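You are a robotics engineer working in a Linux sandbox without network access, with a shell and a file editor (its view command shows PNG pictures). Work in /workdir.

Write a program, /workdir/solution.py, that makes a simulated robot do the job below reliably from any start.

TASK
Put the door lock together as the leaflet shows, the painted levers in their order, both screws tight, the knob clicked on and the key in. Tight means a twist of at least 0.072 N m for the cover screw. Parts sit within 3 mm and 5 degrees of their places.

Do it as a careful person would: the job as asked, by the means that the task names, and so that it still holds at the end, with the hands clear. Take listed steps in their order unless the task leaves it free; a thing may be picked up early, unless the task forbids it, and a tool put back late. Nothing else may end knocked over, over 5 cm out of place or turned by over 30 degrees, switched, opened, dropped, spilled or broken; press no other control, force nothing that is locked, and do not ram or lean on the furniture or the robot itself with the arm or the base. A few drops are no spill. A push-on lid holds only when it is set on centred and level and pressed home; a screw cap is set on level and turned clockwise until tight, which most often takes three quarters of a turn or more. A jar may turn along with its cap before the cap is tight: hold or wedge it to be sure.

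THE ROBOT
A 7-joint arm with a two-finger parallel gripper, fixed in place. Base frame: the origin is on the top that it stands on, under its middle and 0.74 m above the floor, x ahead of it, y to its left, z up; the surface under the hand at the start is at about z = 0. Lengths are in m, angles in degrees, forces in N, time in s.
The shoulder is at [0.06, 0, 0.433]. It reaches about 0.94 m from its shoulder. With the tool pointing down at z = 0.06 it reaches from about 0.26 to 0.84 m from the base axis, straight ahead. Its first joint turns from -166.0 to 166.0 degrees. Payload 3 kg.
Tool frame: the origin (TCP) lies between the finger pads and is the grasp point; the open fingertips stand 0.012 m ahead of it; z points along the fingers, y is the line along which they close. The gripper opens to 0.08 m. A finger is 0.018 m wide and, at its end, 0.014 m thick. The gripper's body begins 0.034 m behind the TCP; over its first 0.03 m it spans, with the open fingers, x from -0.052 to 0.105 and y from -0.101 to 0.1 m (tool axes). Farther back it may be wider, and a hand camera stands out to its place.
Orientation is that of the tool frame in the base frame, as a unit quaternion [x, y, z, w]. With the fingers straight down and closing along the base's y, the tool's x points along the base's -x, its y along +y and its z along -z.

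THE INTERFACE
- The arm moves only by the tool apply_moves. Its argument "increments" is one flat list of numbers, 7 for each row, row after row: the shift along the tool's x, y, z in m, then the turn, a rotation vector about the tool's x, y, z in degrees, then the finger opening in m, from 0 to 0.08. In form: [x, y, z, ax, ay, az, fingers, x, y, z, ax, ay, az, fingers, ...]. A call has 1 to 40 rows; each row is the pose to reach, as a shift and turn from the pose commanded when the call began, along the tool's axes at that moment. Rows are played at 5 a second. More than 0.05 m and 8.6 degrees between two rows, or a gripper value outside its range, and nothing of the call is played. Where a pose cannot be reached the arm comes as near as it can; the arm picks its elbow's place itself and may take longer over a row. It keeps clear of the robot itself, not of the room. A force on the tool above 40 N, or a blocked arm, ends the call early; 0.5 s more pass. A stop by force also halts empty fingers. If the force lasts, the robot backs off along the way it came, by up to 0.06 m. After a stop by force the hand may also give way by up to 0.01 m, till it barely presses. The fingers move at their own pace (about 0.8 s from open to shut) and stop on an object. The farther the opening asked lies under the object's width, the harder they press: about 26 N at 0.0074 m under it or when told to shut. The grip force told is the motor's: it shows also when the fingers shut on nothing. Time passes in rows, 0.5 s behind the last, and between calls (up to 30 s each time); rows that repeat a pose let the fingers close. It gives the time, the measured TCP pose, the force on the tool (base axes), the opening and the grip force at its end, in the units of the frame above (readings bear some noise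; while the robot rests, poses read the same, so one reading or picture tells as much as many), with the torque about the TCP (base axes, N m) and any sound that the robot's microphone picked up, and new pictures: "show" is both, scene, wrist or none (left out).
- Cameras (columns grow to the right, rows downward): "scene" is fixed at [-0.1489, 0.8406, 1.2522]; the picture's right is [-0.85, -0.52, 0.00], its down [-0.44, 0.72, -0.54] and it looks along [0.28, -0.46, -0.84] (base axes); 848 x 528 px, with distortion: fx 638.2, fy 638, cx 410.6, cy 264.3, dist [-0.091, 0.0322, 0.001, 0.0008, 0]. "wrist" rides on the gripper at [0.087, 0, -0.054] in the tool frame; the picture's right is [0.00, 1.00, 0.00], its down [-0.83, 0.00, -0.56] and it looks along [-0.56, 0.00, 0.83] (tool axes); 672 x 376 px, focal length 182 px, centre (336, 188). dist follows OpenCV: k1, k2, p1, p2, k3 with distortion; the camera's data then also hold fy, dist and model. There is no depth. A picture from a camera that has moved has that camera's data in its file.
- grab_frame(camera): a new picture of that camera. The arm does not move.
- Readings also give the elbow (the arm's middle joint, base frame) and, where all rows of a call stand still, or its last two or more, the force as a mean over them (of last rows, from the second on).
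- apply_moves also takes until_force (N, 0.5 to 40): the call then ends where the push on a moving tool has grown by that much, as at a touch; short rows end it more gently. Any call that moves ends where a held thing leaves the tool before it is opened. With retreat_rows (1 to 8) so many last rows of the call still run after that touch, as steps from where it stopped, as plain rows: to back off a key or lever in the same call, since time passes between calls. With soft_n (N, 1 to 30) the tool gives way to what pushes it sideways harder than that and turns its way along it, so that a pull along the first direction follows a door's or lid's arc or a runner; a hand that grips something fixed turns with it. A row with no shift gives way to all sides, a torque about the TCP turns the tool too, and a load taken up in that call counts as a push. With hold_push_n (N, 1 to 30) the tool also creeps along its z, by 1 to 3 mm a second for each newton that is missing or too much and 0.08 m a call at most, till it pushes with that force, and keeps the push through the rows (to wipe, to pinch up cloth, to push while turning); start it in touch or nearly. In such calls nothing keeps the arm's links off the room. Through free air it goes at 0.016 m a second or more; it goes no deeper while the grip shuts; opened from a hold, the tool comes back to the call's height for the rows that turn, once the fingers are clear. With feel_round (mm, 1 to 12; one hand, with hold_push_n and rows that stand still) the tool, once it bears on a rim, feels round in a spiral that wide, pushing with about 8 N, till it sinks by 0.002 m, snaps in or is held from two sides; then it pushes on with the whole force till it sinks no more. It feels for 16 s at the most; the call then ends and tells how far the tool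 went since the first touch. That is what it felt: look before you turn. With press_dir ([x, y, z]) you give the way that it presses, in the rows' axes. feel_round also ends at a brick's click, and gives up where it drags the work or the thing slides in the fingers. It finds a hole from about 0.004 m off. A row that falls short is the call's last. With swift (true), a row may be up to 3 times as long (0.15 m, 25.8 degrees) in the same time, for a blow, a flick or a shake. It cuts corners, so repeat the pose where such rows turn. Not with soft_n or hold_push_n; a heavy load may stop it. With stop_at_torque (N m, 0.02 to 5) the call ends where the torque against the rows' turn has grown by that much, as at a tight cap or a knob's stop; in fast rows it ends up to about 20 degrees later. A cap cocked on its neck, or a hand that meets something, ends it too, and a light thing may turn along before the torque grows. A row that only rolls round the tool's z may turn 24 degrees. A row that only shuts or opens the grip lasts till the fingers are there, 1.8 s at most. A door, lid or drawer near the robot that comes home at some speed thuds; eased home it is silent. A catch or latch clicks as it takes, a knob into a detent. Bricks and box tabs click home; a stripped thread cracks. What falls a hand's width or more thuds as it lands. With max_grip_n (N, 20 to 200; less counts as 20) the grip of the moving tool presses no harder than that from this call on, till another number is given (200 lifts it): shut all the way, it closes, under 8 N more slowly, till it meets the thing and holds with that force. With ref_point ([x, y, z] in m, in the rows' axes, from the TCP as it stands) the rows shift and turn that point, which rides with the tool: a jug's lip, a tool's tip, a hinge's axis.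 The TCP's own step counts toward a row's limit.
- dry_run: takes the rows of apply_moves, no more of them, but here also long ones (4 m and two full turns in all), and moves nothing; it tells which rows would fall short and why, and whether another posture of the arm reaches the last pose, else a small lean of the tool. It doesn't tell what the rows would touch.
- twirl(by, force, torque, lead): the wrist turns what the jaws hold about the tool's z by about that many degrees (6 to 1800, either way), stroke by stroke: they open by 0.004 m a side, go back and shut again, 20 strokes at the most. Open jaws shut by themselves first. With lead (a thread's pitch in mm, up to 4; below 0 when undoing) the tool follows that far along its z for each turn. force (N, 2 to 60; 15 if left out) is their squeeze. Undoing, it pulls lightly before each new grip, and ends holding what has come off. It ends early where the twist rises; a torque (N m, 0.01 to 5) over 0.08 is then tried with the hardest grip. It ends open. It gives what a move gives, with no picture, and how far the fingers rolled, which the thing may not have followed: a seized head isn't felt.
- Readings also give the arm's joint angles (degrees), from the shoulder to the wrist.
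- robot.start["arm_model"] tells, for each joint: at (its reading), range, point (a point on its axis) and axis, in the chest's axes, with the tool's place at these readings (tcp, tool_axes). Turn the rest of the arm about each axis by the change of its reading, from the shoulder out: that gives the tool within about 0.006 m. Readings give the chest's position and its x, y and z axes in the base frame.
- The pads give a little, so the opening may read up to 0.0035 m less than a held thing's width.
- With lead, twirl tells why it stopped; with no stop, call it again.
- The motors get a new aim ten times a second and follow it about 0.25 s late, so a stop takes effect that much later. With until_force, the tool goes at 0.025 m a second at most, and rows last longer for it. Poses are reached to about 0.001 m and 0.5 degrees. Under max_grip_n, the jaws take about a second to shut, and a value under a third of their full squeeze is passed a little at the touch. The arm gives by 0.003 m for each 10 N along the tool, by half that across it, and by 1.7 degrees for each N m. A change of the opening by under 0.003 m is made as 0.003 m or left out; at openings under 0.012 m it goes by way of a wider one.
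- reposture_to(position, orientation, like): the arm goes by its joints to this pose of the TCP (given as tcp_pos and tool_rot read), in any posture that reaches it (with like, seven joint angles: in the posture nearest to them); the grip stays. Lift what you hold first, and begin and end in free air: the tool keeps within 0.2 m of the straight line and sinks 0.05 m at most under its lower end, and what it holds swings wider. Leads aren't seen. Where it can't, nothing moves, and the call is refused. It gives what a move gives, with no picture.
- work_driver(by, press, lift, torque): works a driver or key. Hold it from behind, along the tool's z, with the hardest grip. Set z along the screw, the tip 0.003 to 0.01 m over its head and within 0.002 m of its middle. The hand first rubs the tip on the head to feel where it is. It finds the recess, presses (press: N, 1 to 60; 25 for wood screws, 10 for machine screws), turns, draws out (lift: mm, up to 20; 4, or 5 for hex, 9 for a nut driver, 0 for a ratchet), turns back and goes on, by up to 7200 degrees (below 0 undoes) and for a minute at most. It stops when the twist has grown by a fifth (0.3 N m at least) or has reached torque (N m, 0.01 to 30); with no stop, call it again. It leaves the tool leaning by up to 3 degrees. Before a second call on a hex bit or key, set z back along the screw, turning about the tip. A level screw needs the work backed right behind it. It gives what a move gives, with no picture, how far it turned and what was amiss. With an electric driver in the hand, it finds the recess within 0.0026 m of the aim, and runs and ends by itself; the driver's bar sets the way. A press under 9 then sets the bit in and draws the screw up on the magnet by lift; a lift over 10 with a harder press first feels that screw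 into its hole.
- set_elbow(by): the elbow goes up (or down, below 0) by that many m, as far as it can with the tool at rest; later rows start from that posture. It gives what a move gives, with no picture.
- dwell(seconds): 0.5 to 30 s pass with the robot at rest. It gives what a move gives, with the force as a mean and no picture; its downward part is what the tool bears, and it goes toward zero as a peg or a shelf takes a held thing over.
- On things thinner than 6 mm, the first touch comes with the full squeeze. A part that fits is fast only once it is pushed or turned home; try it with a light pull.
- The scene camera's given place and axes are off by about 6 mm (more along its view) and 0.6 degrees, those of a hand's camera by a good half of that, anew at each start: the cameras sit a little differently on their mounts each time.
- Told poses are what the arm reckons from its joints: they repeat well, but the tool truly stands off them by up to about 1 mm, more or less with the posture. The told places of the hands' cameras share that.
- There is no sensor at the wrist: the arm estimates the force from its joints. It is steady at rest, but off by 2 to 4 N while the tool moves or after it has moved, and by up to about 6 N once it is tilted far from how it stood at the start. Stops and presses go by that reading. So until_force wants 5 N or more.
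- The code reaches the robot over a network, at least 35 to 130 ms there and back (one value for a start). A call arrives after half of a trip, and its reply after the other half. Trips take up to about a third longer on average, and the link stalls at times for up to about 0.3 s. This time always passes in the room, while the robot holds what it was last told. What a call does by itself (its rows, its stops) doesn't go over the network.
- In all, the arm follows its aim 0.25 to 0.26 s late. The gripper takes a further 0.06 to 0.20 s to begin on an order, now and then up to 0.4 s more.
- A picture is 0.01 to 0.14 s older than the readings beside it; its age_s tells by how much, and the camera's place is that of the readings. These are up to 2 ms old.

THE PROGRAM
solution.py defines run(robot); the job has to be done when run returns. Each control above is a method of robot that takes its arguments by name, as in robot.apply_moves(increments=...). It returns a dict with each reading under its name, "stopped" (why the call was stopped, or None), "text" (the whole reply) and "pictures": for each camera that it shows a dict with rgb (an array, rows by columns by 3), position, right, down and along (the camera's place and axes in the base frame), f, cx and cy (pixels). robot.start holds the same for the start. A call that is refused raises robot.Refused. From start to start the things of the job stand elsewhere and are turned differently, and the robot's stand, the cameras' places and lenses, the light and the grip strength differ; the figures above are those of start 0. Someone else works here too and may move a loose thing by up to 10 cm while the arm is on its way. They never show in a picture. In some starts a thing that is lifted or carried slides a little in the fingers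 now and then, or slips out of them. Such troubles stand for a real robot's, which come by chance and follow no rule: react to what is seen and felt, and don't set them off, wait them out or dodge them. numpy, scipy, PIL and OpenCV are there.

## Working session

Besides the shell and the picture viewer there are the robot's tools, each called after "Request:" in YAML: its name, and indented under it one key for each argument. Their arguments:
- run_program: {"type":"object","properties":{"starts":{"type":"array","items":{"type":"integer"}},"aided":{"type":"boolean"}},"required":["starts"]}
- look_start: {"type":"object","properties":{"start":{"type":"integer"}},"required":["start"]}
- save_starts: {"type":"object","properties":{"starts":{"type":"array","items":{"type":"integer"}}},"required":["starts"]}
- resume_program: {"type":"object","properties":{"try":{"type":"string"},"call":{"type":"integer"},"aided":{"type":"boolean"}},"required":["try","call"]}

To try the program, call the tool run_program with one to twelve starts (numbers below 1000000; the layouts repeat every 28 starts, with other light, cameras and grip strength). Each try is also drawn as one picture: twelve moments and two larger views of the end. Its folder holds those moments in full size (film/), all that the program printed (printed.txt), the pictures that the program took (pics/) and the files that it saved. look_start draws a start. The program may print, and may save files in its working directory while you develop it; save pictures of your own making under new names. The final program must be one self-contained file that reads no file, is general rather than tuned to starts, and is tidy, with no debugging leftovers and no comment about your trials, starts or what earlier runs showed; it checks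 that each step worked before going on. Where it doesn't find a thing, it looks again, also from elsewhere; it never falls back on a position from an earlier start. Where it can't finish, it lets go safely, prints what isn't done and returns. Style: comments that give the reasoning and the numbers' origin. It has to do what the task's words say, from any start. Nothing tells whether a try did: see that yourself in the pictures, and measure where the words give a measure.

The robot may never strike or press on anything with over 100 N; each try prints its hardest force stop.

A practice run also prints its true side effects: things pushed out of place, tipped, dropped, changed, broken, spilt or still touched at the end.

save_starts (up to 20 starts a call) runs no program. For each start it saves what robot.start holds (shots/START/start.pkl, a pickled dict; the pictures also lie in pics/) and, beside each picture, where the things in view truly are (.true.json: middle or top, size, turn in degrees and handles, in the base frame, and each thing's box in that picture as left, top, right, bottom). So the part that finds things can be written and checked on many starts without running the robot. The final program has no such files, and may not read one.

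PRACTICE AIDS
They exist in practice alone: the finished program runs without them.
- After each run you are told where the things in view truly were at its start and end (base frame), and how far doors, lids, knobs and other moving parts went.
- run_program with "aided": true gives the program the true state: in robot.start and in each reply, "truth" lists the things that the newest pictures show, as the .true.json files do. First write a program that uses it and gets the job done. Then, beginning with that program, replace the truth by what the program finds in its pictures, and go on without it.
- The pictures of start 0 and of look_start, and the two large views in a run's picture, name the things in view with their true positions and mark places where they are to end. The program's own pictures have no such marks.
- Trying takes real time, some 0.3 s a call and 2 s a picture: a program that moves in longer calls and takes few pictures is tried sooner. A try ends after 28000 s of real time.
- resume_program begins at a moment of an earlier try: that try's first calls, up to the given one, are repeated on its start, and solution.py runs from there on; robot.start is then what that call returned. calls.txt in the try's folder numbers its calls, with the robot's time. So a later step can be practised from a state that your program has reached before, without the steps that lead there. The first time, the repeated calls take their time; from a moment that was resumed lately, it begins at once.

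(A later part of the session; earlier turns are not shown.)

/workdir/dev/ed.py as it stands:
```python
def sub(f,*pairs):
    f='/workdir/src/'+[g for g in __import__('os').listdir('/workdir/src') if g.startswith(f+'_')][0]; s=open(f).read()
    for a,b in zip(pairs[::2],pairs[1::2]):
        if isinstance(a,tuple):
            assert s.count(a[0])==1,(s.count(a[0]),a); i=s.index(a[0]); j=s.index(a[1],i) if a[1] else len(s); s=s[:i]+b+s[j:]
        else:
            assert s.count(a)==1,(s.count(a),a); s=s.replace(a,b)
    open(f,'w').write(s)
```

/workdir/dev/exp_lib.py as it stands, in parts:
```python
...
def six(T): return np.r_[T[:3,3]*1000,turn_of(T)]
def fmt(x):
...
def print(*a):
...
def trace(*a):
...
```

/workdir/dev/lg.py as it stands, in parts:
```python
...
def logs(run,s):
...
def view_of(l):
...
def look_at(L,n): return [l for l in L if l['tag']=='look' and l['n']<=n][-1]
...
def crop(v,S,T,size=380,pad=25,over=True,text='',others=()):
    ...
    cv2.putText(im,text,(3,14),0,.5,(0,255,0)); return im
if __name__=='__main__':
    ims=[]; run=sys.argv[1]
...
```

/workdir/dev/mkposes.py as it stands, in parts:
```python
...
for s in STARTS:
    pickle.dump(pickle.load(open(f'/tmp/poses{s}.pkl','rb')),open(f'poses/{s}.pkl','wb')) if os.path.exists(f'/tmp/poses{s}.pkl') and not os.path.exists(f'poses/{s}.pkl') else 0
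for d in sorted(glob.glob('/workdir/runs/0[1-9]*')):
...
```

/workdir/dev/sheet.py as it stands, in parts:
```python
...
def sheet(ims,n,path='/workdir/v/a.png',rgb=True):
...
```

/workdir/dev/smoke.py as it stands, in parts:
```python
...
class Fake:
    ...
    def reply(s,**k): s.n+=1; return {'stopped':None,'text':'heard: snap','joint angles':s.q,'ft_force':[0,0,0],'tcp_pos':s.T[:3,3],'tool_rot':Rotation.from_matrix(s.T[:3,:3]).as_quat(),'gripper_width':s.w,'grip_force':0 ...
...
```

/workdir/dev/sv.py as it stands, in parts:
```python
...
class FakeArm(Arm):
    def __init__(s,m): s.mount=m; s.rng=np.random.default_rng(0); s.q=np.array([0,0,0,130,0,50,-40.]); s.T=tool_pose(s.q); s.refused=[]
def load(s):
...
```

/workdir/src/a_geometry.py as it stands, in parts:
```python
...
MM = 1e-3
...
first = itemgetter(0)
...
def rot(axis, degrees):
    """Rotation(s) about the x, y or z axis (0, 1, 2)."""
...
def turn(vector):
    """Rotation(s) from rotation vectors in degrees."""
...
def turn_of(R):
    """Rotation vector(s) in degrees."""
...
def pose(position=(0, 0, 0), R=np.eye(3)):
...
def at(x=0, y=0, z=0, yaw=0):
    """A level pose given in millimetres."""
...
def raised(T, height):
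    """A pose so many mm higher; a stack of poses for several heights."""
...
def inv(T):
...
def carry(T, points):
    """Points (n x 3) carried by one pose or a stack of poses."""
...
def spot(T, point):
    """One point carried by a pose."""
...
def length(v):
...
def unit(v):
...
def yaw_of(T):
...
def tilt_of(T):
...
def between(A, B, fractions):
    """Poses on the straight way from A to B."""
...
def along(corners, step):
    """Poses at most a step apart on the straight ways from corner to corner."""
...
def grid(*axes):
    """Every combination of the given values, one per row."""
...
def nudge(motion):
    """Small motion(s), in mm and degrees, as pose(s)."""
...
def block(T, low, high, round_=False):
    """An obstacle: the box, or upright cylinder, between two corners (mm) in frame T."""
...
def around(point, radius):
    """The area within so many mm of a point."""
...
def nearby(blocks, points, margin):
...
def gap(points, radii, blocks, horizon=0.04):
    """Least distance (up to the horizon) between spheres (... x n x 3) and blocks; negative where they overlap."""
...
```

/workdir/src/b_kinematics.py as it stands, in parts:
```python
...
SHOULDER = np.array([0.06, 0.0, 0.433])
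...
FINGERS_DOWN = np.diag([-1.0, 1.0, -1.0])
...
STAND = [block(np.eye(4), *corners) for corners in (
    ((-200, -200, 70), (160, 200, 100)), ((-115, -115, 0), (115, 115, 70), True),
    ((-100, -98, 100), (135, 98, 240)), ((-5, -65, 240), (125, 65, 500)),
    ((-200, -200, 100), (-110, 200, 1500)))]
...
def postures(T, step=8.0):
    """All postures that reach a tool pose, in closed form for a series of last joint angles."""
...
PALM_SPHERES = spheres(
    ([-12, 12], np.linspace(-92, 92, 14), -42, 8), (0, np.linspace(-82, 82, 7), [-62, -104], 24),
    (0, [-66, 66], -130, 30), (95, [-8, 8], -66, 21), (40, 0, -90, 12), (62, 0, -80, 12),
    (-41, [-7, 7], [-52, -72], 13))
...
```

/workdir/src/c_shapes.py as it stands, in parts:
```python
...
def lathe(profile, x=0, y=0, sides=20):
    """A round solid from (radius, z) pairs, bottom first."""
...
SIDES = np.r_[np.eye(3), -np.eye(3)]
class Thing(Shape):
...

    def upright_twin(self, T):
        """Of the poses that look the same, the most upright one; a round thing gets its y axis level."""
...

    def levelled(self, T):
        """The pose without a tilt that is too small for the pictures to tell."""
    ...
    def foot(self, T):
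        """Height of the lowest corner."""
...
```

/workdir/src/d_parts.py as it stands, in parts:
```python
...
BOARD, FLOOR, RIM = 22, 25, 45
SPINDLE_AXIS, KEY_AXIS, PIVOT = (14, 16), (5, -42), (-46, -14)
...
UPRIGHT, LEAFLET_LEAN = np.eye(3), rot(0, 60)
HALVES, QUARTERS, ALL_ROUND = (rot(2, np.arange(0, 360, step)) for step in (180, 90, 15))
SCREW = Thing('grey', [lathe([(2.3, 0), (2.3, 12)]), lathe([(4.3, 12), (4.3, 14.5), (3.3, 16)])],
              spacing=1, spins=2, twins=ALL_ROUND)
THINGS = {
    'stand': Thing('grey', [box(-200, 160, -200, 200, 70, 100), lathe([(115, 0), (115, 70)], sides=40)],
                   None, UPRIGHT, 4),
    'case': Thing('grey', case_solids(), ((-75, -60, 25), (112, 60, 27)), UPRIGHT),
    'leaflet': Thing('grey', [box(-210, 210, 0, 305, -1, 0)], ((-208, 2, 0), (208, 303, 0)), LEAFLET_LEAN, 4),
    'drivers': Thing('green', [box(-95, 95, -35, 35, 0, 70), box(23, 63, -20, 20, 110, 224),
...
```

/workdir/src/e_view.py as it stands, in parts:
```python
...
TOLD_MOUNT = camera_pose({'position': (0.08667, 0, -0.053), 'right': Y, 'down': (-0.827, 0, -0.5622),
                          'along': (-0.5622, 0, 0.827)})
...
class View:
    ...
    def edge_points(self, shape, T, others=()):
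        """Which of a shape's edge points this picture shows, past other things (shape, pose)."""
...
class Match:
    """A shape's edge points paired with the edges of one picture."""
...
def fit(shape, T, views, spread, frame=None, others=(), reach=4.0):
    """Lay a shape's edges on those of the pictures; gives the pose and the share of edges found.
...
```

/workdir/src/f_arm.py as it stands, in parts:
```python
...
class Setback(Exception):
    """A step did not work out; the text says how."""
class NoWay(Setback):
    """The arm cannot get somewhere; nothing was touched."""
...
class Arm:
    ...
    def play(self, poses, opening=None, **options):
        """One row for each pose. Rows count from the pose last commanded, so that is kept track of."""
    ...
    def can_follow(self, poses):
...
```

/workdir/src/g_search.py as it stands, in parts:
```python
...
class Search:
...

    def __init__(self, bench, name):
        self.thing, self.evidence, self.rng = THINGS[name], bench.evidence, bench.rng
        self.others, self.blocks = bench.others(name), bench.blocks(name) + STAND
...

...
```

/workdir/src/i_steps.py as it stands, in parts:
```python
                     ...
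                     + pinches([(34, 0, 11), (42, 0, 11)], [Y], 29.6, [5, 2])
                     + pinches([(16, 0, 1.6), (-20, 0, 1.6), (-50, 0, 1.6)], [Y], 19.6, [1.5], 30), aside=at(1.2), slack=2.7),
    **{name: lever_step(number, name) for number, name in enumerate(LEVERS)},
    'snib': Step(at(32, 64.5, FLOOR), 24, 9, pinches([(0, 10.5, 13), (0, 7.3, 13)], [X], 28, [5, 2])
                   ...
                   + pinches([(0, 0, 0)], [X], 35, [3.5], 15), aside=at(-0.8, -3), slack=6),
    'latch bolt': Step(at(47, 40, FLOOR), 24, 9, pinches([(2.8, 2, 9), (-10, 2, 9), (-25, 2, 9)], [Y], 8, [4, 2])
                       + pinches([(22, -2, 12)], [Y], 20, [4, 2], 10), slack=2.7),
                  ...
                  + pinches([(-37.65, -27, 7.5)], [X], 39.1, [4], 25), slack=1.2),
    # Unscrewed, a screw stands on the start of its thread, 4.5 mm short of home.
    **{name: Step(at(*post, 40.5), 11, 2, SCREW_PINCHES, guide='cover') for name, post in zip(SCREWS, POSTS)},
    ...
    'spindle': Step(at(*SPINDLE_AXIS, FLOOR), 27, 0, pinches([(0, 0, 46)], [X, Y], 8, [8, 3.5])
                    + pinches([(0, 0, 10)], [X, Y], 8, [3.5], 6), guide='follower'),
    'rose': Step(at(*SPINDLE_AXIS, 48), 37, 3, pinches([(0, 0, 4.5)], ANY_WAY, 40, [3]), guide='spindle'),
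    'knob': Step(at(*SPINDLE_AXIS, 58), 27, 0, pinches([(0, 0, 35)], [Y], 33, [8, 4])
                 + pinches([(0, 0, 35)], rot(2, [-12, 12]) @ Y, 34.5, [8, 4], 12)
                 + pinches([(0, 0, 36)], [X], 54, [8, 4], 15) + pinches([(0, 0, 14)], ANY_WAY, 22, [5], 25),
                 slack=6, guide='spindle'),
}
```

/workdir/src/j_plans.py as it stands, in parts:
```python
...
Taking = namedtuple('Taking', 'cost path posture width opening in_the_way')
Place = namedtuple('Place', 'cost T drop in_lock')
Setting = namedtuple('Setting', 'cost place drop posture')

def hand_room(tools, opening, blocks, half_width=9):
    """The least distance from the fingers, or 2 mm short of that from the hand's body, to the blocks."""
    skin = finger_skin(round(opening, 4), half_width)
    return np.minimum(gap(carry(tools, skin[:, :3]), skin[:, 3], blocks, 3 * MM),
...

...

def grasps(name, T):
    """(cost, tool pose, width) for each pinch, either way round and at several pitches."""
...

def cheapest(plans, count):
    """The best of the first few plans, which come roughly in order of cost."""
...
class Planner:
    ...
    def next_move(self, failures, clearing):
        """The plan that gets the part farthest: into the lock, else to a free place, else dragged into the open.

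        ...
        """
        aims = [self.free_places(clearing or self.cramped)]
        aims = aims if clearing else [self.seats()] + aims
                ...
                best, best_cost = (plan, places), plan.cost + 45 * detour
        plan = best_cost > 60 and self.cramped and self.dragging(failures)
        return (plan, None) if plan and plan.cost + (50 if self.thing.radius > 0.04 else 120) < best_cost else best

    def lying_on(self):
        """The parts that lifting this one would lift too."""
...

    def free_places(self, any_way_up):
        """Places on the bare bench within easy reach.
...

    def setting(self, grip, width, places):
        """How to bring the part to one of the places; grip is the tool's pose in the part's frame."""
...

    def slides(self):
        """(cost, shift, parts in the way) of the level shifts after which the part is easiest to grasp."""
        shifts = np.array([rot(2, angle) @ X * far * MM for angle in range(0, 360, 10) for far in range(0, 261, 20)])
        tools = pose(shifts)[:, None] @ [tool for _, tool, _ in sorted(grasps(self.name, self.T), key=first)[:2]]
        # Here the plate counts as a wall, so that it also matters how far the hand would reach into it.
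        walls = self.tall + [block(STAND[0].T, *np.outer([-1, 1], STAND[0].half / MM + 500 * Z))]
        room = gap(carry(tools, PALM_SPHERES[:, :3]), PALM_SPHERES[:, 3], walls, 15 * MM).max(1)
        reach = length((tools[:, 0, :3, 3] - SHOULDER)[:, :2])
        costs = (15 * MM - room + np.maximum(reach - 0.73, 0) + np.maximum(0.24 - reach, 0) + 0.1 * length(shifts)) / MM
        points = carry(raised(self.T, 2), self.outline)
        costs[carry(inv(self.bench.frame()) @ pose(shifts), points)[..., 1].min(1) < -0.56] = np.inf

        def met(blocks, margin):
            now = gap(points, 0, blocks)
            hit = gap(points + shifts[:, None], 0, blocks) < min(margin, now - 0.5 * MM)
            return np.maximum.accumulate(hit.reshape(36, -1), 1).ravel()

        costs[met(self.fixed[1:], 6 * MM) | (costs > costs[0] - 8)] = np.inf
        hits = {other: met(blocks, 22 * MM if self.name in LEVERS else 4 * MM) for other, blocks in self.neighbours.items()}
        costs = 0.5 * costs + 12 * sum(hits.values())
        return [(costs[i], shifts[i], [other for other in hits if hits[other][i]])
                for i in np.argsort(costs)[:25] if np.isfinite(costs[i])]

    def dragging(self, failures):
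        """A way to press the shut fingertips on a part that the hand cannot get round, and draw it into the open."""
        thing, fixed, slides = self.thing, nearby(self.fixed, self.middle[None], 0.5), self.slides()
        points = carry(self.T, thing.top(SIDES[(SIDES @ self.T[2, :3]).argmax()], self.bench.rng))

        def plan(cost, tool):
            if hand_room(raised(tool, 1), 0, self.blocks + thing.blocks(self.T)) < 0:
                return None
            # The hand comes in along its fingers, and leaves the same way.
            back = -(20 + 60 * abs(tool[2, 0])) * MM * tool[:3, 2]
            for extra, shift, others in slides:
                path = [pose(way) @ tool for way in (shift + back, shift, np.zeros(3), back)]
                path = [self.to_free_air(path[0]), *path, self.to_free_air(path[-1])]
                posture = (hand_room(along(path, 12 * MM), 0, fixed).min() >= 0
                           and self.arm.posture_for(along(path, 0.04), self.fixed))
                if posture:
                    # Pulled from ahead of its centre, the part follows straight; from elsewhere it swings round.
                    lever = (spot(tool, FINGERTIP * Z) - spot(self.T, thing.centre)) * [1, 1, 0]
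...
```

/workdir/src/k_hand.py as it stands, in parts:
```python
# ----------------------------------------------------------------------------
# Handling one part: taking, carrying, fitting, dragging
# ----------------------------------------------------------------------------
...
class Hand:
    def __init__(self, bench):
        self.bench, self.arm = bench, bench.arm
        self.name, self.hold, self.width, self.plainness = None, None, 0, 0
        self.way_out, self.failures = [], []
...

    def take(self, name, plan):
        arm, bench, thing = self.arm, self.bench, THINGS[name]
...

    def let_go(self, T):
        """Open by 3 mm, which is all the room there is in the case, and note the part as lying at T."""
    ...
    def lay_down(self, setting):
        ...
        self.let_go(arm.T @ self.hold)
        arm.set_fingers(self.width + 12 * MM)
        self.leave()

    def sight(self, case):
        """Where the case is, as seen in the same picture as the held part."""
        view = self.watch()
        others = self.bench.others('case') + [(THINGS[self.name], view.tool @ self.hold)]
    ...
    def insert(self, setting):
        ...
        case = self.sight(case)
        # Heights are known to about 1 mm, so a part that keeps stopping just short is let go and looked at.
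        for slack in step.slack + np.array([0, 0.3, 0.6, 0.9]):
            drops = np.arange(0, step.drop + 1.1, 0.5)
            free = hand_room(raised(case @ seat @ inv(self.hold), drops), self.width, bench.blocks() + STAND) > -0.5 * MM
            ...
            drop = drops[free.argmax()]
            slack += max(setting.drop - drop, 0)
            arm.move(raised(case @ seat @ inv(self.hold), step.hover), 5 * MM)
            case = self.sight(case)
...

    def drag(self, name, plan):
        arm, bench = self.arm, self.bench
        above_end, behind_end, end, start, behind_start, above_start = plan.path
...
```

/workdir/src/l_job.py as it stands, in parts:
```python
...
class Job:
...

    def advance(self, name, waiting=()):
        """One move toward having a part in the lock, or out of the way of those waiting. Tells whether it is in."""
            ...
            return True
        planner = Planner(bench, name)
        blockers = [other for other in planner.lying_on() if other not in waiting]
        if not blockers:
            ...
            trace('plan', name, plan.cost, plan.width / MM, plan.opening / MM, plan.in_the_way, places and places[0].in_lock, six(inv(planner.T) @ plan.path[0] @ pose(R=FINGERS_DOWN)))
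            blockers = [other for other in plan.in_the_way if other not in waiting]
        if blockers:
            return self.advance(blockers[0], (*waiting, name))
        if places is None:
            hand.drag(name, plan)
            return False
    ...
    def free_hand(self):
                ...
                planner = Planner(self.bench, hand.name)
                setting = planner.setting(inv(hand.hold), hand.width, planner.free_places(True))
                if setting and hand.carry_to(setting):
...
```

```bash
cd /workdir/dev; cat > t.py <<'E'
from lg import *
import re
R={k:[] for k in('case','cover','coverz')}
for d in sorted(glob.glob('/workdir/runs/01[89]_start*')+glob.glob('/workdir/runs/02[01]_start*')):
    run,s=d.split('/')[-1].split('_start')
    if 'FITTED cover' not in open(d+'/dbg.txt').read(): continue
    L=logs(run,s); txt=open(d+'/dbg.txt').read()
    for name in SCREWS+['key','spindle']:
        m=re.search(r'(\d+) FITTED '+name,txt)
        pk=[e for e in L if e['tag']=='peck' and e['name']==name]
        if not m or not pk: continue
        e=pk[-1]; lk=look_at(L,e['n']); v=view_of(lk); P=lk['poses']; S=THINGS[name]; o=[]
        for k,ref,sp in(('case','case',[1,1,.7,.02,.02,.3]),('cover','cover',[1,1,.7,.02,.02,.3]),('coverz','cover',[1,1,.3,.02,.02,.3])):
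            oth=[(THINGS[n],T) for n,T in P.items() if n!=ref]+[(S,v.tool@lk['hold'])]
            T,f=fit(THINGS[ref],P[ref],[v],sp,None,oth,3); case=T@inv(P[ref])@P['case']
            seat=(case@STEPS[name].seat+T@inv(P[ref])@P['cover']@inv(STEPS['cover'].seat)@STEPS[name].seat)/2
            off=rot(2,yaw_of(v.tool)).T@(e['T']-seat)[:3,3]/MM; R[k].append(off); o+=[fmt(off),round(f,2)]
        print(run,s,name[:6],len(pk),*o)
for k,v in R.items(): print(k,np.mean(v,0),np.std(v,0))
E
timeout -s INT 300 python3 t.py
```

```text
019 0 first  6 [1.3 -0.4 7.6] 0.84 [1.8 -0.6 7.2] 0.78 [1.8 -0.5 7.2] 0.78
019 0 second 2 [0.8 0.2 2.2] 0.75 [1.3 0.5 2] 0.68 [1.3 0.5 2] 0.69
019 13 first  3 [-2 0.8 0.1] 0.69 [-2.7 0.8 1.1] 0.69 [-2.7 0.9 1] 0.69
019 13 second 1 [-0.3 -0.8 -0.5] 0.68 [-0.8 -1.9 -0.5] 0.81 [-0.7 -1.9 -0.4] 0.8
019 22 first  1 [-0.5 -0.5 0.4] 0.92 [-0.3 0.1 0.7] 0.71 [-0.3 0.1 0.7] 0.71
019 5 first  3 [-1.6 0.1 0.6] 0.74 [-1 -0.5 0] 0.77 [-1 -0.5 0.1] 0.76
019 5 second 1 [-0.5 -0.1 -0.6] 0.76 [-0.1 -0.3 -0.2] 0.73 [-0.1 -0.3 -0.2] 0.73
019 7 first  1 [-0.9 -0.1 -0.4] 0.7 [-1.3 0 0.1] 0.78 [-1.3 0 0] 0.78
019 7 second 1 [-0.9 0.3 0.3] 0.73 [-1 0 0.1] 0.7 [-1 0 0.2] 0.7
020 17 key 3 [-0.4 0.8 3.8] 0.82 [-1.6 0.3 3.6] 0.73 [-1.6 0.3 3.7] 0.73
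021 23 first  1 [-1 0.3 -0.4] 0.65 [-1.3 -0.6 0.1] 0.78 [-1.3 -0.6 0.1] 0.79
021 23 second 2 [-0.5 0.2 0.5] 0.73 [0.1 0.2 0.7] 0.75 [0 0.1 0.6] 0.75
021 23 key 1 [0.1 1.1 0.8] 0.73 [0.1 1.4 1] 0.72 [0 1.3 1] 0.72
021 23 spindl 2 [-0.9 0.1 -0.4] 0.57 [-1 -0.3 -0.4] 0.73 [-1 -0.3 -0.3] 0.73
021 24 first  1 [-0.6 0.1 0] 0.75 [-0.7 -0.7 -0.8] 0.78 [-0.7 -0.7 -0.7] 0.76
021 24 second 14 [-2.1 -0.3 0.4] 0.71 [-1.2 -0.1 0.1] 0.57 [-1.2 -0.1 0.2] 0.55
021 24 key 1 [-0.8 0.1 0.6] 0.63 [-0.4 -1 0.2] 0.71 [-0.4 -0.9 0.4] 0.7
021 7 key 1 [0.7 0.3 0.7] 0.74 [0.6 -0.4 0.5] 0.65 [0.7 -0.4 0.6] 0.65
021 7 spindl 1 [-0.2 -2.1 0.1] 0.71 [0.1 -1.2 0.2] 0.71 [0.1 -1.2 0.3] 0.71
case [-0.5  0.   0.8] [0.8 0.7 1.9]
cover [-0.5 -0.2  0.8] [1.  0.7 1.8]
coverz [-0.5 -0.2  0.9] [1.  0.7 1.8]
```

```bash
cd /workdir/dev; cat > t.py <<'E'
from lg import *
from collections import defaultdict
R=defaultdict(list)
for d in sorted(glob.glob('/workdir/runs/01[89]_start*')+glob.glob('/workdir/runs/02[01]_start*')):
    run,s=d.split('/')[-1].split('_start'); L=logs(run,s); last={}
    for e in L:
        if e['tag']=='look': lk=e; continue
        last[e['tag']]=e
        if e['tag']=='held' and tilt_of(e['T'])<5 or e['tag']=='held' and e['name']=='spring':
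            S=THINGS[e['name']]; A=rot(2,yaw_of(lk['tool'])).T; m=lambda t:spot(last[t]['T'],S.middle)/MM
            R[e['name'].split()[-1]].append(np.r_[(A@(m('standoff')-m('inspect')))[:2],(A@(m('held')-m('inspect')))[:2]])
for k,v in R.items(): print(k,len(v),np.median(v,0),np.std(v,0))
E
timeout -s INT 300 python3 t.py; python3 - <<'E'
import sys; sys.argv=['']
from lg import *
ims=[]
for run,s in(('021',23),('021',24),('019',7),('019',13)):
    L=logs(run,s)
    for e in [e for e in L if e['tag']=='held' and 'screw' in e['name']][:1]:
        v=view_of(look_at(L,e['n'])); ims+=[crop(v,SCREW,e['T'],300,8,o) for o in(1,0)]
sheet(ims,4)
E
```

```text
follower 24 [-0.1  0.1  0.  -0.1] [ 6.3 18.2  6.2 18.4]
bolt 18 [ 0.1  0.2 -0.   0.2] [0.3 0.3 0.3 0.7]
lever 75 [-0.1 -0.  -0.1 -0. ] [0.3 0.2 0.4 0.4]
knob 3 [-0.1 -0.1  0.1  0.4] [0.1 0.3 0.5 0.4]
snib 14 [-0.1 -0.1  0.1 -0.2] [0.5 0.2 0.6 0.4]
spring 12 [-0.1  0.1 -0.4  0.2] [0.5 0.4 0.6 0.6]
cover 16 [ 0.   0.2 -0.1  0.1] [0.4 0.2 0.4 0.3]
screw 21 [-0.4  0.  -0.4 -0.1] [0.6 0.3 0.8 0.5]
deadbolt 10 [0.2 0.2 0.  0.2] [0.4 0.5 0.5 0.6]
keep 16 [-0.2  0.1 -0.2  0.1] [0.2 0.3 0.3 0.4]
key 6 [-0.2 -0.3 -0.2  0.1] [0.3 0.4 0.4 0.4]
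spindle 5 [ 0.1  0.2 -0.7  0.1] [0.3 0.5 0.6 0.4]
rose 2 [-0.1  0.1  0.2  0.2] [0.1 0.  0.4 0.2]
```

View /workdir/v/a.png

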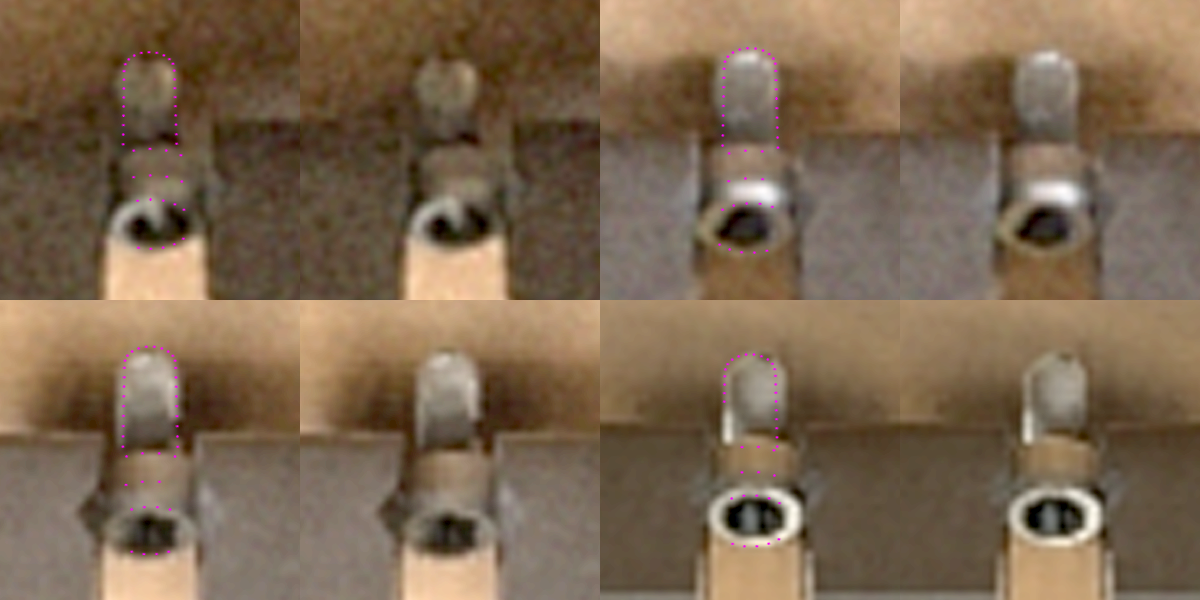

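```bash
cd /workdir/dev; cat > t.py <<'E'
from ed import sub
sub('d',"lathe([(2.3, 0), (2.3, 12)]), lathe([(4.3, 12), (4.3, 14.5), (3.3, 16)])","lathe([(2.3, 0), (2.3, 11.7)]), lathe([(4.3, 11.7), (4.3, 14.1), (3.3, 15.5)])")
sub('c','''    def upright_twin(self, T):''','''    def poise(self, R):
        """Height of the centre of mass over the lowest corner. A thing that is let go tips the way that lowers it."""
        return (R[..., 2, :3] @ (self.centre - self.corners).T).max(-1)

    def upright_twin(self, T):''')
sub('i',"[Y], 19.6, [1.5], 30), aside","[Y], 19.6, [1.5], 30)\n                     + pinches([(44.5, y, 9) for y in (-13, 13)], [X], 35.3, [2.5], 20), aside",
("    'latch bolt': Step(","    # Unscrewed"),
'''    'latch bolt': Step(at(47, 40, FLOOR), 24, 9, pinches([(x, 2, 9) for x in (2.8, -10, -25)], [Y], 8, [4, 2])
                       + pinches([(22, -2, 12)], [Y], 20, [4, 2], 10) + pinches([(22, -2, 15)], [Y], 20, [2], 20)
                       + pinches([(x, 2, 11.3) for x in (2.8, -10)], [Y], 8, [1.8], 20)
                       + pinches([(31.5, y, 5) for y in (-6, 10)], [X], 37.6, [3], 25)
                       + pinches([(-47, y, 9) for y in (-12.5, 16.5)], [X], 7.1, [4], 35), slack=2.7),
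    'cover': Step(at(0, 0, RIM), 6, 0, pinches([(-29, -27, 7.5)], [Y], 12, [4]), slack=1.2),
''',
"guide='spindle'),\n}",'''guide='spindle'),
}

# Held by the ends of its tab, the cover (4.5 N) tips in the fingers if lifted; it can be slid that way.
SLIDING_PINCHES = {'cover': pinches([(-37.65, -22.5, 8)], [X], 39.1, [4])}

# Holes that the corner of a fingertip can be hooked into.
HOLES = {'cover': (*SPINDLE_AXIS, 0.5), 'rose': (0, 0, 8)}''')
sub('j',
"Place = namedtuple(",'''# path: from the part out to free air, where the slide begins. A width of 0 is for fingers that stay open.
Slide = namedtuple('Slide', Taking._fields + ('shift',))
Place = namedtuple(''',
("def grasps(name, T):","def cheapest("),
'''def grasps(name, T, choice=None):
    """(cost, tool pose, width) for each pinch, either way round and at several pitches."""
    step = STEPS[name]
    downs = [-T[:3, 2]] * int(tilt_of(T) < 50) + [-Z] * int(tilt_of(T) > 8)
    for pinch, side, down in product(choice or step.pinches, (1, -1), downs):
        y = side * T[:3, :3] @ pinch.across
        if abs(y[2]) < 0.6:
            x = unit(np.cross(y, down))
            for pitch in PITCHES:
                tool = pose(spot(T, pinch.point)) @ leaning(np.c_[x, y, np.cross(x, y)], pitch, pinch.depth)
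                # A thin part is held by the corners of the pads alone if the hand leans.
                lean = (180 - tilt_of(inv(T) @ tool)) * (1.5 if name in LEVERS + ['cover'] and tilt_of(T) < 50 else 0.4)
                awkward = max(pitch - 60, 0) + 20 * abs(y[2]) - 4 * tool[:3, 0] @ T[:3, :3] @ step.facing
                yield pinch.cost + lean + awkward, tool, pinch.width


''',
"\n\ndef hand_room(","\n# The hand can lean far with its camera on top (over 0), but only a little the other way.\nPITCHES = (0, 15, -15, -25, 30, 38, 45, 52, 60, 70, 78)\n\n\ndef hand_room(",
"    def __init__(self, bench, name):\n        self.bench, self.arm, self.name, self.thing = bench, bench.arm, name, THINGS[name]",
"    def __init__(self, bench, name, reserved=()):\n        self.bench, self.arm, self.name, self.thing, self.reserved = bench, bench.arm, name, THINGS[name], list(reserved)",
("    def free_places(self, any_way_up):","    def setting("),
'''    def stances(self):
        """(cost, rotation) of the ways to put the part down.

        The hand can turn a part over by little more than a right angle. So one that is not upright
        may be let go leaning, if it will fall the right way; or on a side, as a step on the way.
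        """
        thing, T, found = self.thing, self.T, [(0, UPRIGHT)] * (self.name not in ('key', 'spindle'))
        if tilt_of(T) > 50 or not found:
            axes = SIDES[[0, 1, 3, 4]] if abs(T[2, 2]) > 0.7 else [unit(np.cross(T[2, :3], Z))]
            for axis in axes:
                leans = turn(np.outer(np.arange(125), axis))
                rising = np.diff(thing.poise(leans)) > 0
                tipping = rising.argmin()
                found += [(5 + angle / 4, leans[angle]) for angle in range(tipping - 10, 4, -15)[:2]]
                found.append((30, leans[tipping + rising[tipping:].argmax()]))
            found += [(45, T[:3, :3])] * int(tilt_of(T) > 50)
        return found

    def free_places(self):
        """Places on the bare bench within easy reach."""
        bench, thing = self.bench, self.thing
        points = spread_over(bench.workplace(180), 0.02)
        room = gap(points[:, None], 0, self.blocks[1:] + self.reserved, 0.2) - thing.radius
        depth, reach = carry(inv(bench.frame()), points)[:, 1], length((points - SHOULDER)[:, :2])
        cost = (20 * length(points - self.middle) + 300 * np.maximum(0.08 - room, 0)
                + 300 * (0.13 - gap(points[:, None] + 0.065 * Z, 0, self.tall, 0.13))
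                + 200 * np.maximum(np.abs(reach - 0.52) - 0.13, 0) + 500 * np.maximum(-0.46 - depth, 0))
        cost[(room < 0.02) | (depth < thing.radius - 0.54) | (np.abs(reach - 0.52) > 0.23)] = np.inf
        places = []
        for _ in range(3):
            best = cost.argmin()
            for (extra, R), yaw in product(self.stances(), range(0, 360, 45) if np.isfinite(cost[best]) else []):
                T = pose(points[best], rot(2, yaw) @ R) @ pose(-thing.middle)
                # The wrist cannot point the fingers back at the robot, so the top of a lying part should not face away.
                extra += (extra >= 30) * 25 * abs(T[:3, 2] @ unit(points[best]) + 0.3)
                places.append(Place(0.3 * cost[best] + extra, raised(T, -thing.foot(T) / MM), 6, False))
            cost[length(points - points[best]) < 0.1] = np.inf
        return places

''',
"[self.free_places(clearing or self.cramped)]","[self.free_places()]",
("    def slides(self):",None),
'''    def slides(self):
        """The level shifts after which the part is easier to grasp: (cost, shift, parts in the way), the best first."""
        cells = grid(*[np.arange(-30, 31)] * 2, [0])
        shifts, points = cells * 10 * MM, carry(raised(self.T, 2), self.outline)
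        tools = pose(shifts)[:, None] @ [tool for _, tool, _ in sorted(grasps(self.name, self.T), key=first)[:2]]
        # Here the plate counts as a wall, so that it also matters how far the hand would reach into it.
        walls = self.tall + [block(STAND[0].T, *np.outer([-1, 1], STAND[0].half / MM + 500 * Z))]
        room = gap(carry(tools, PALM_SPHERES[:, :3]), PALM_SPHERES[:, 3], walls, 15 * MM).max(1) / MM
        reach = length((tools[:, 0, :3, 3] - SHOULDER)[:, :2]) / MM
        trouble = 15 - room + 60 * (room < 6) + np.maximum(np.abs(reach - 480) - 250, 0)

        def met(blocks, margin):
            return gap(points + shifts[:, None], 0, blocks) < min(margin, gap(points, 0, blocks) - 0.5 * MM)

        barred = met(self.fixed[1:], 5 * MM) | (carry(inv(self.bench.frame()) @ pose(shifts), points)[..., 1].min(1) < -0.56)
        # A place from which a second slide leads on to a good one is also a gain.
        onward = np.where(barred, 1e3, trouble + 15)
        for _ in range(40):
            onward = np.where(barred, 1e3, np.minimum(onward, cv2.erode(onward.reshape(61, 61), None).ravel() + 1.5))
        trouble = np.minimum(trouble, onward)
        ways = (np.multiply.outer(np.linspace(0, 1, 40), cells).round() @ [61, 1, 0]).astype(int) + len(cells) // 2
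        hits = {other: met(blocks, 22 * MM if self.name in LEVERS else 6 * MM)[ways].any(0)
                for other, blocks in self.neighbours.items()}
        costs = 0.5 * trouble + 40 * length(shifts) + sum((25 if other in SCREWS else 12) * hits[other] for other in hits)
        useful = ~barred[ways].any(0) & (trouble < trouble[len(cells) // 2] - 8)
        return [(costs[i], shifts[i], [other for other in hits if hits[other][i]]) for i in np.argsort(costs) if useful[i]]

    def purchases(self):
        """Ways to get a purchase on the part: (cost, tool pose, width, opening, the one way that it pushes, if so)."""
        T, thing, own = self.T, self.thing, self.thing.blocks(self.T)
        for (cost, tool, width), spare in product(grasps(self.name, T, SLIDING_PINCHES.get(self.name)), (10, 5)):
            if hand_room(tool, width + (spare + 1.5) * MM, own, 9.7) >= 0:
                yield 0.2 * cost + 10 - spare, tool, width, width + spare * MM, None

        # Two fingertips behind one side of the part push it straight.
        corners, centre = carry(T, thing.corners), spot(T, thing.centre)
        for way in (unit(side * [1, 1, 0]) for side in SIDES @ T[:3, :3].T if abs(side[2]) < 0.5):
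            behind = centre * [1, 1, 0] + way * ((corners - centre) @ way).min() + Z * max(thing.foot(T) - 2 * MM, MM)
            for side, pitch in product((1, -1), PITCHES):
                R = np.c_[side * way, side * np.cross(way, Z), -Z]
                tools = pose(behind - np.outer(np.arange(3, 40, 2) * MM, way)) @ leaning(R, pitch, 0)
                for tool in tools[hand_room(tools, 14 * MM, own) > 2.5 * MM][:1]:
                    yield 15 + 0.15 * abs(pitch), tool, 0, 14 * MM, way

        # With the hand rolled, the outer corner of one fingertip is its lowest point.
        for yaw, pitch, roll in product(range(0, 360, 20) if self.name in HOLES else (), (-20, 30, 45), (-16, 16)):
            R, tips = rot(2, yaw) @ FINGERS_DOWN @ rot(1, pitch) @ rot(0, roll), grid([-9, 9], [-49, 49], [12]) * MM
            tool = pose(spot(T, np.array(HOLES[self.name]) * MM), R) @ pose(-tips[(tips @ R[2]).argmin()])
            yield 400 * thing.radius + 0.15 * abs(pitch), tool, 0, 70 * MM, None

    def sliding(self, failures):
        """A way to slide a part that the hand cannot lift from where it is into the open."""
        fixed, slides = nearby(self.fixed, self.middle[None], 0.5), self.slides()
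        own = self.thing.blocks(raised(self.T, -3))

        def plan(cost, tool, width, opening, way):
            over = raised(tool, 0 if width else min(np.ptp(carry(self.T, self.thing.corners)[:, 2]) / MM + 6, 10 if way is None else 60))
            for outside in (raised(over, 40), over @ pose(-70 * MM * Z)):
                path = [tool, over, outside, self.to_free_air(outside)][bool(width):]
                if hand_room(along(path, 12 * MM), opening, self.blocks + own).min() >= 0:
                    break
            else:
                return None
            suitable = (slide for slide in slides if way is None or unit(slide[1]) @ way > 0.985)
            for extra, shift, others in islice(suitable, 0, 60, 2 if way is None else 1):
                whole = along([*(pose(shift) @ np.array(path[::-1])), *path], 15 * MM)
                posture = hand_room(whole, opening, fixed).min() >= 0 and self.arm.posture_for([*whole[::3], whole[-1]], self.fixed)
                if posture:
                    others = others + [other for other, blocks in self.neighbours.items() if hand_room(whole, opening, blocks).min() < 0]
                    return Slide(cost + extra + 0.04 * posture[1], path, posture[0], width, opening, others, shift)
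            return None

        return cheapest((plan(*option) for option in self.ranked(self.purchases(), failures, fixed)
                         if len(postures(option[1]))), 6)
''',
"self.cramped and self.dragging(failures)","self.sliding(failures)","else dragged into the open","else slid into the open")
sub('k',"taking, carrying, fitting, dragging","taking, carrying, fitting, sliding",
("    def take(self, name, plan):","    def let_go("),
'''    def approach(self, name, plan):
        """Bring the open fingers to the part. Gives the part's pose, as seen on the way, and the tool's that suits it."""
        arm, bench, thing, T = self.arm, self.bench, THINGS[name], self.bench.poses[name]
        doubted = any(length((failure - plan.path[0])[:3, 3]) < 15 * MM for failure in self.failures)
        self.failures.append(plan.path[0])
        self.enter(plan.posture, plan.path, plan.opening)
        for number in range(len(plan.path) - 2, 0, -1):
            self.way_out = plan.path[number + 1:]
            arm.move(plan.path[number])
        self.way_out = plan.path[1:]

        # A last look from this posture takes out the arm's own error, and shows if the part has been moved meanwhile.
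        spread = [1.5, 1.5, 0.2, 0.1, 0.1, 0.01 if thing.spins == 2 and tilt_of(T) < 50 else 2]
        T, found = fit(thing, T, [arm.look()], spread, None, bench.others(name), 3)
        trace('standoff', name, found, T)
        if found < 0.22 and not doubted:
            raise Setback(f'the {name} is no longer where it was')

        # Where the fingertips have to go right down to what the part lies on, they feel for it.
        tool = T @ inv(bench.poses[name]) @ plan.path[0]
        deeper = 2 * (hand_room(raised(tool, -0.8), plan.opening, bench.blocks(name)) < 0)
        arm.feel(between(tool, arm.aim, [0.15])[0], 8, 4 * MM) or arm.feel(raised(tool, -deeper))
        trace('down', name, six(inv(tool) @ arm.T), deeper, bool(arm.stopped))
        if length((arm.T - tool)[:3, 3]) > 2.8 * MM:
            raise Setback(f'the fingers met something beside the {name}')
        return T, tool

    def shut_on(self, name, plan):
        arm = self.arm
        arm.play([arm.aim] * 6, 0, max_grip_n=60)
        view = arm.look()
        trace('shut', name, arm.width / MM, plan.width / MM, arm.reply['grip_force'])
        if not max(plan.width - 4.5 * MM, 1.5 * MM) < arm.width < plan.width + 2.5 * MM:
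            arm.set_fingers(plan.opening)
            raise Setback(f'the fingers did not shut on the {name}')
        return view

    def take(self, name, plan):
        arm, bench, thing = self.arm, self.bench, THINGS[name]
        T, tool = self.approach(name, plan)
        view = self.shut_on(name, plan)

        # The pads have centred and squared the part; its height is still that of its support.
        T = pose(view.tool[:3, 1] * (inv(tool) @ view.tool)[1, 3]) @ T
        spread = [1.5, 1.5, 0.1, 0.5, 0.5, 0.01 if thing.spins == 2 and tilt_of(T) < 50 else 3]
        T, found = fit(thing, T, [view], spread, None, bench.others(name), 3)
        trace('held', name, found, T)
        self.name, self.width = name, max(arm.width, plan.width - MM)
        self.set_hold(T)
        bench.forget(name)
        self.failures.pop()
        self.way_out = [pose((corner - plan.path[0])[:3, 3]) @ arm.aim for corner in plan.path[1:]]
        self.leave()
        self.check_hold()

    def slide(self, name, plan):
        """Slide a part along the bench. The cover, the heaviest, takes about 5 N; more means that it has met something."""
        arm, shift = self.arm, pose(plan.shift)
        T, _ = self.approach(name, plan)
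        if not arm.can_follow(shift @ np.array(plan.path)):
            raise NoWay('the arm would come too near its own body')
        if plan.width:
            self.shut_on(name, plan)
        start = raised(arm.T, 1 if plan.width else 0)
        arm.play([start])
        arm.feel(shift @ start, 18, 8 * MM)
        trace('slid', name, plan.shift / MM, (arm.T - start)[:3, 3] / MM, bool(arm.stopped), arm.force)
        if length((arm.T - shift @ start)[:3, 3]) < 5 * MM:
            self.failures.pop()
        shift = pose((arm.T - start)[:3, 3] * [1, 1, 0])
        self.bench.note(name, shift @ T)
        arm.set_fingers(plan.opening)
        self.way_out = [shift @ corner for corner in plan.path[1:]]
        self.leave()

    def watch(self):
        """Look at the part in the fingers, where it may have slid; gives the picture."""
        view = self.arm.look()
        self.check_hold()
        thing, T, y = THINGS[self.name], view.tool @ self.hold, view.tool[:3, 1]
        # One picture cannot tell a shift along the sight line. A part slides downward between
        # the pads and pivots on them, so every change is put down to those two motions.
        x = unit(np.cross(Z, y))
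        frame = pose(spot(view.tool, 8 * MM * Z), np.c_[x, y, np.cross(x, y)])
        twist, swing = 0.01 if thing.spins == 2 else 1, thing.radius / (4 * MM)

        def merit(guess, shown=None, reach=1.2):
            """The share of edges found. Those that run the way of a slide fit anyway, so they count for little."""
            shown = view.edge_points(thing, guess) if shown is None else shown
            if not len(shown):
                return 0
            match = Match(view, thing, guess, shown, reach)
            telling = np.abs(match.slopes[:, 2]) + 0.2
            return telling @ match.support / (telling @ match.extent + 2)

        def credit(guess):
            """A slide has to fit clearly better, the more so if it goes against the part's weight or turns it far."""
            slide = inv(frame) @ guess @ inv(T) @ frame
            return merit(guess) - 0.15 - 0.15 * max(-slide[2, 3] / MM, 0) - 0.03 * np.clip(length(turn_of(slide)) - 5, 0, 5)

        kept = fit(thing, T, [view], [0.05, 0.3, 0.6, 0.2, 0.5, twist], frame, reach=2.5)[0]
        slides = grid([0], [0], np.arange(-3, 14), [0], 3 * np.arange(-(swing // 3), swing // 3 + 1), [0])
        shown, guesses = view.edge_points(thing, T), frame @ nudge(slides) @ inv(frame) @ T
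        # The size of a large part in the picture does tell its distance.
        spread = [1 if thing.radius > 0.04 else 0.15, 0.3, 1, 0.5, swing / 4, twist]
        slid = max((fit(thing, guess, [view], spread, frame, reach=3)[0]
                    for guess in sorted(guesses, key=lambda guess: merit(guess, shown, 2))[-6:]), key=credit)
        best = slid if credit(slid) > merit(kept) else kept
        trace('watch', self.name, merit(kept), merit(best), six(inv(frame) @ best @ inv(T) @ frame), best)
        self.set_hold(best)
        return view

''',
"self.name, self.hold, self.width, self.plainness = None, None, 0, 0","self.name, self.hold, self.width = None, None, 0",
'''        arm.set_fingers(self.width + 12 * MM)
''','''        arm.set_fingers(self.width + 12 * MM)
        # A part that was let go leaning may have fallen against the hand, which therefore leaves along its fingers.
        back = arm.aim @ pose(-40 * MM * Z)
        if hand_room(raised(back, [0, 30, 60]), arm.opening, self.bench.blocks() + STAND).min() > 0:
            self.way_out = [back, raised(back, 60)]
''',
'''        # Heights are known to about 1 mm, so a part that keeps stopping just short is let go and looked at.
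        for slack in step.slack + np.array([0, 0.3, 0.6, 0.9]):
''','''        for round_ in range(4):
''',
'''            slack += max(setting.drop - drop, 0)
''','''            slack = step.slack + 0.3 * round_ + max(setting.drop - drop, 0)
            # A part that keeps stopping short, well past the first rim, may have slid unseen. It is let go and looked at.
            lowest = min((height for _, height in misses), default=step.hover)
            if round_ == 3 and lowest < step.hover - 6:
                slack = max(slack, lowest + 1 - drop)
''',
("\n    def drag(self",None),"")
sub('i',"guide='follower')","slack=12, guide='follower')","[3]), guide='spindle')","[3]), slack=6, guide='spindle')")
sub('l',"def advance(self, name, waiting=()):","def advance(self, name, waiting=(), reserved=()):",
"        planner = Planner(bench, name)\n        blockers","        planner = Planner(bench, name, reserved)\n        blockers",
'''            blockers = [other for other in plan.in_the_way if other not in waiting]
''','''            blockers = [other for other in plan.in_the_way if other not in waiting]
            reserved = [*reserved, *planner.ground(plan)]
''',"(*waiting, name))","(*waiting, name), reserved)","hand.drag(name, plan)","hand.slide(name, plan)","free_places(True)","free_places()")
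sub('j',"    def lying_on(self):",'''    def ground(self, plan):
        """The stretch of the bench that a plan needs free."""
        shift = plan.shift if isinstance(plan, Slide) else (plan.path[-1] - plan.path[0])[:3, 3]
        return [around(self.middle + share * shift, self.thing.radius / MM) for share in np.linspace(0, 1, 6)]

    def lying_on(self):''')
E
python3 t.py; cat > tp.py <<'E'
from sv import *
def pitch(G): return round(float(np.degrees(np.arcsin(G[2,0]))))
def fall(S,T):
    R=T[:3,:3]; D=turn(np.r_[[[0,0,0]],rot(2,np.arange(0,360,10))@X*1.0])
    for _ in range(300):
        k=(S.poise(D@R)-1e-7*(np.arange(37)==0)).argmin()
        if k==0: break
        R=D[k]@R
    U=S.levelled(S.upright_twin(pose(spot(T,S.centre),R)@pose(-S.centre))); return raised(U,-S.foot(U)/MM)
def advance(b,n,chain,o,res=()):
    P=Planner(b,n,res); st=STEPS[n]
    top=[x for x in P.lying_on() if x not in chain]
    if top: o.append(f'[{top[0][:6]} on {n[:6]}]'); return advance(b,top[0],chain+[n],o,res)
    p,pl=P.next_move([],bool(chain))
    if not p: o.append(f'NONE {n}'); return None
    if p.in_the_way:
        x=[x for x in p.in_the_way if x not in chain]
        if not x: o.append(f'CYCLE {n}'); return None
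        o.append(f'[{x[0][:6]} by {n[:6]}]'); return advance(b,x[0],chain+[n],o,[*res,*P.ground(p)])
    if pl is None:
        o.append(f'slide {n[:6]} {p.shift[:2]*1000//1} p{pitch(p.path[0])} o{p.opening*1000:.0f}'); b.note(n,pose(p.shift)@P.T); return False
    g=inv(P.T)@p.path[0]; S=P.setting(g,p.width,pl); seat=S.place.in_lock; T=S.place.T; b.note(n,T if seat else fall(THINGS[n],T))
    if VERB or not seat or p.cost>40: o.append(f"{'' if seat else 'park '}{n[:6]} c{p.cost:.0f} w{p.width*1000:.0f}+{(p.opening-p.width)*1000:.0f} p{pitch(p.path[0])}/{pitch(T@g)}"+(f' d{S.drop}' if S.drop else '')+(f' t{tilt_of(T):.0f}>{tilt_of(b.poses[n]):.0f}' if tilt_of(T)>1 else '') if VERB or p.cost>30 else 'park')
    return seat
VERB=len(sys.argv)==2
def bench_of(s):
    b=Bench(FakeArm(TOLD_MOUNT)); b.poses=pickle.load(open(f'poses/{s}.pkl','rb')); b.guesses=dict(b.poses); return b
if __name__=='__main__':
  for s in map(int,sys.argv[1:]):
    b=bench_of(s); t=time.time(); o=[]
    for n in STEPS:
        if n not in b.poses: continue
        for k in range(8):
            r=advance(b,n,[],o)
            if r is not False: break
        b.note(n,b.poses['case']@STEPS[n].seat); b.fitted.append(n)
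        if VERB: print('%.1f'%(time.time()-t),'; '.join(o),flush=True); o=[]
    print(s,'%.0fs'%(time.time()-t),'; '.join(o).replace(']; ',']'),flush=True)
E
export OMP_NUM_THREADS=1 OPENBLAS_NUM_THREADS=1; (timeout -s INT 500 python3 tp.py 0 1 2 3 4 5 6 7 8 9 10 11 12 13 > /tmp/a.txt 2>&1 &  timeout -s INT 500 python3 tp.py 14 15 16 17 18 19 20 21 22 23 24 25 26 27 >/tmp/b.txt 2>&1; wait); cat /tmp/a.txt /tmp/b.txt | cut -c1-700
```

```text
0 7s latch  c65 w7+14 p38/38 d8.5; slide cover [-10. -80.] p52 o49; [keep on cover]park; slide cover [  30. -140.] p52 o49
1 4s [latch  on red le]park; slide cover [70.  0.] p38 o49
2 7s [latch  on blue l]park; [keep by cover]park; slide cover [ 10. -70.] p30 o49; [first  on cover]park; slide cover [ -50. -130.] p38 o49
3 4s slide cover [-30. -80.] p52 o49; NONE second screw
4 9s park latch  c58 w38+14 p60/1 t36>0; [keep by cover]park; slide cover [ 120. -170.] p-20 o70
5 7s [latch  on blue l]park; slide cover [  0. -90.] p-20 o70
6 10s red le c47 w25+14 p-24/-25; [latch  on blue l]park; yellow c60 w29+14 p38/38; NONE spring; [second on cover]park; [keep by cover]park; slide cover [   0. -110.] p38 o49; slide cover [   0. -280.] p-25 o49
7 6s slide blue l [-40.  40.] p60 o37
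8 11s [green  by blue l]park; [orange by blue l]slide orange [30.  0.] p-15 o14; [orange by blue l]park; slide blue l [ 90. -10.] p52 o14; NONE spring; park latch  c40 w7+14 p-2/0; NONE keep
9 6s deadbo c50 w30+14 p25/30 d9.0; NONE blue lever; slide orange [50.  0.] p52 o14; knob c56 w33+14 p70/70
10 6s [latch  on red le]park; slide cover [   0. -110.] p0 o49; [keep by cover]park; slide cover [  50. -100.] p0 o49
11 8s [first  on cover]park; [second on cover]CYCLE second screw; park second c76 w9+14 p-15/-1 t81>81
12 6s [latch  on yellow]park; slide cover [  0. -70.] p0 o49; [keep by cover]park; slide cover [ 40. -60.] p0 o49
13 4s [latch  on yellow]park; cover c69 w12+14 p30/30
14 8s NONE blue lever; slide orange [40. 40.] p52 o38
15 7s [latch  on blue l]park; slide cover [  0. -60.] p45 o49; [keep by cover]park; slide cover [   0. -100.] p-25 o49
16 6s [knob by snib]park; [second on cover]park; slide cover [   0. -230.] p46 o49; key c57 w4+14 p45/45
17 6s [latch  on green ]park; [keep by cover]park; slide cover [   0. -180.] p0 o49
18 8s [yellow by red le]park; [green  by blue l]park; [orange by blue l]slide orange [10. 60.] p45 o14; [orange by blue l]park; slide blue l [ 10. 100.] p52 o14; [second on cover]park
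19 5s [second on cover]park; [keep by cover]park; slide cover [   0. -190.] p-25 o49
20 6s [latch  on blue l]park; slide cover [  0. -60.] p52 o49; cover c73 w12+14 p30/30; NONE rose
21 5s [second on cover]park second c33 w9+14 p27/30; NONE cover
22 5s [latch  on green ]park; slide cover [  0. -60.] p-25 o49; slide cover [ 60. -80.] p0 o49
23 5s [latch  on red le]park; NONE spring; NONE rose
24 5s NONE blue lever; slide orange [40.  0.] p-15 o14
25 15s [second on cover]park; slide cover [-60.   0.] p15 o14; slide cover [-100.  100.] p45 o70; park rose c85 w40+14 p52/-28 t90>90; park rose c36 w40+14 p45/6 t51>0
26 10s slide cover [  0. -70.] p0 o49; [keep by cover]park; slide cover [  60. -150.] p0 o49
27 8s [latch  on red le]park; NONE red lever; NONE snib; [second on cover]park; slide cover [ -70. -220.] p30 o70
```

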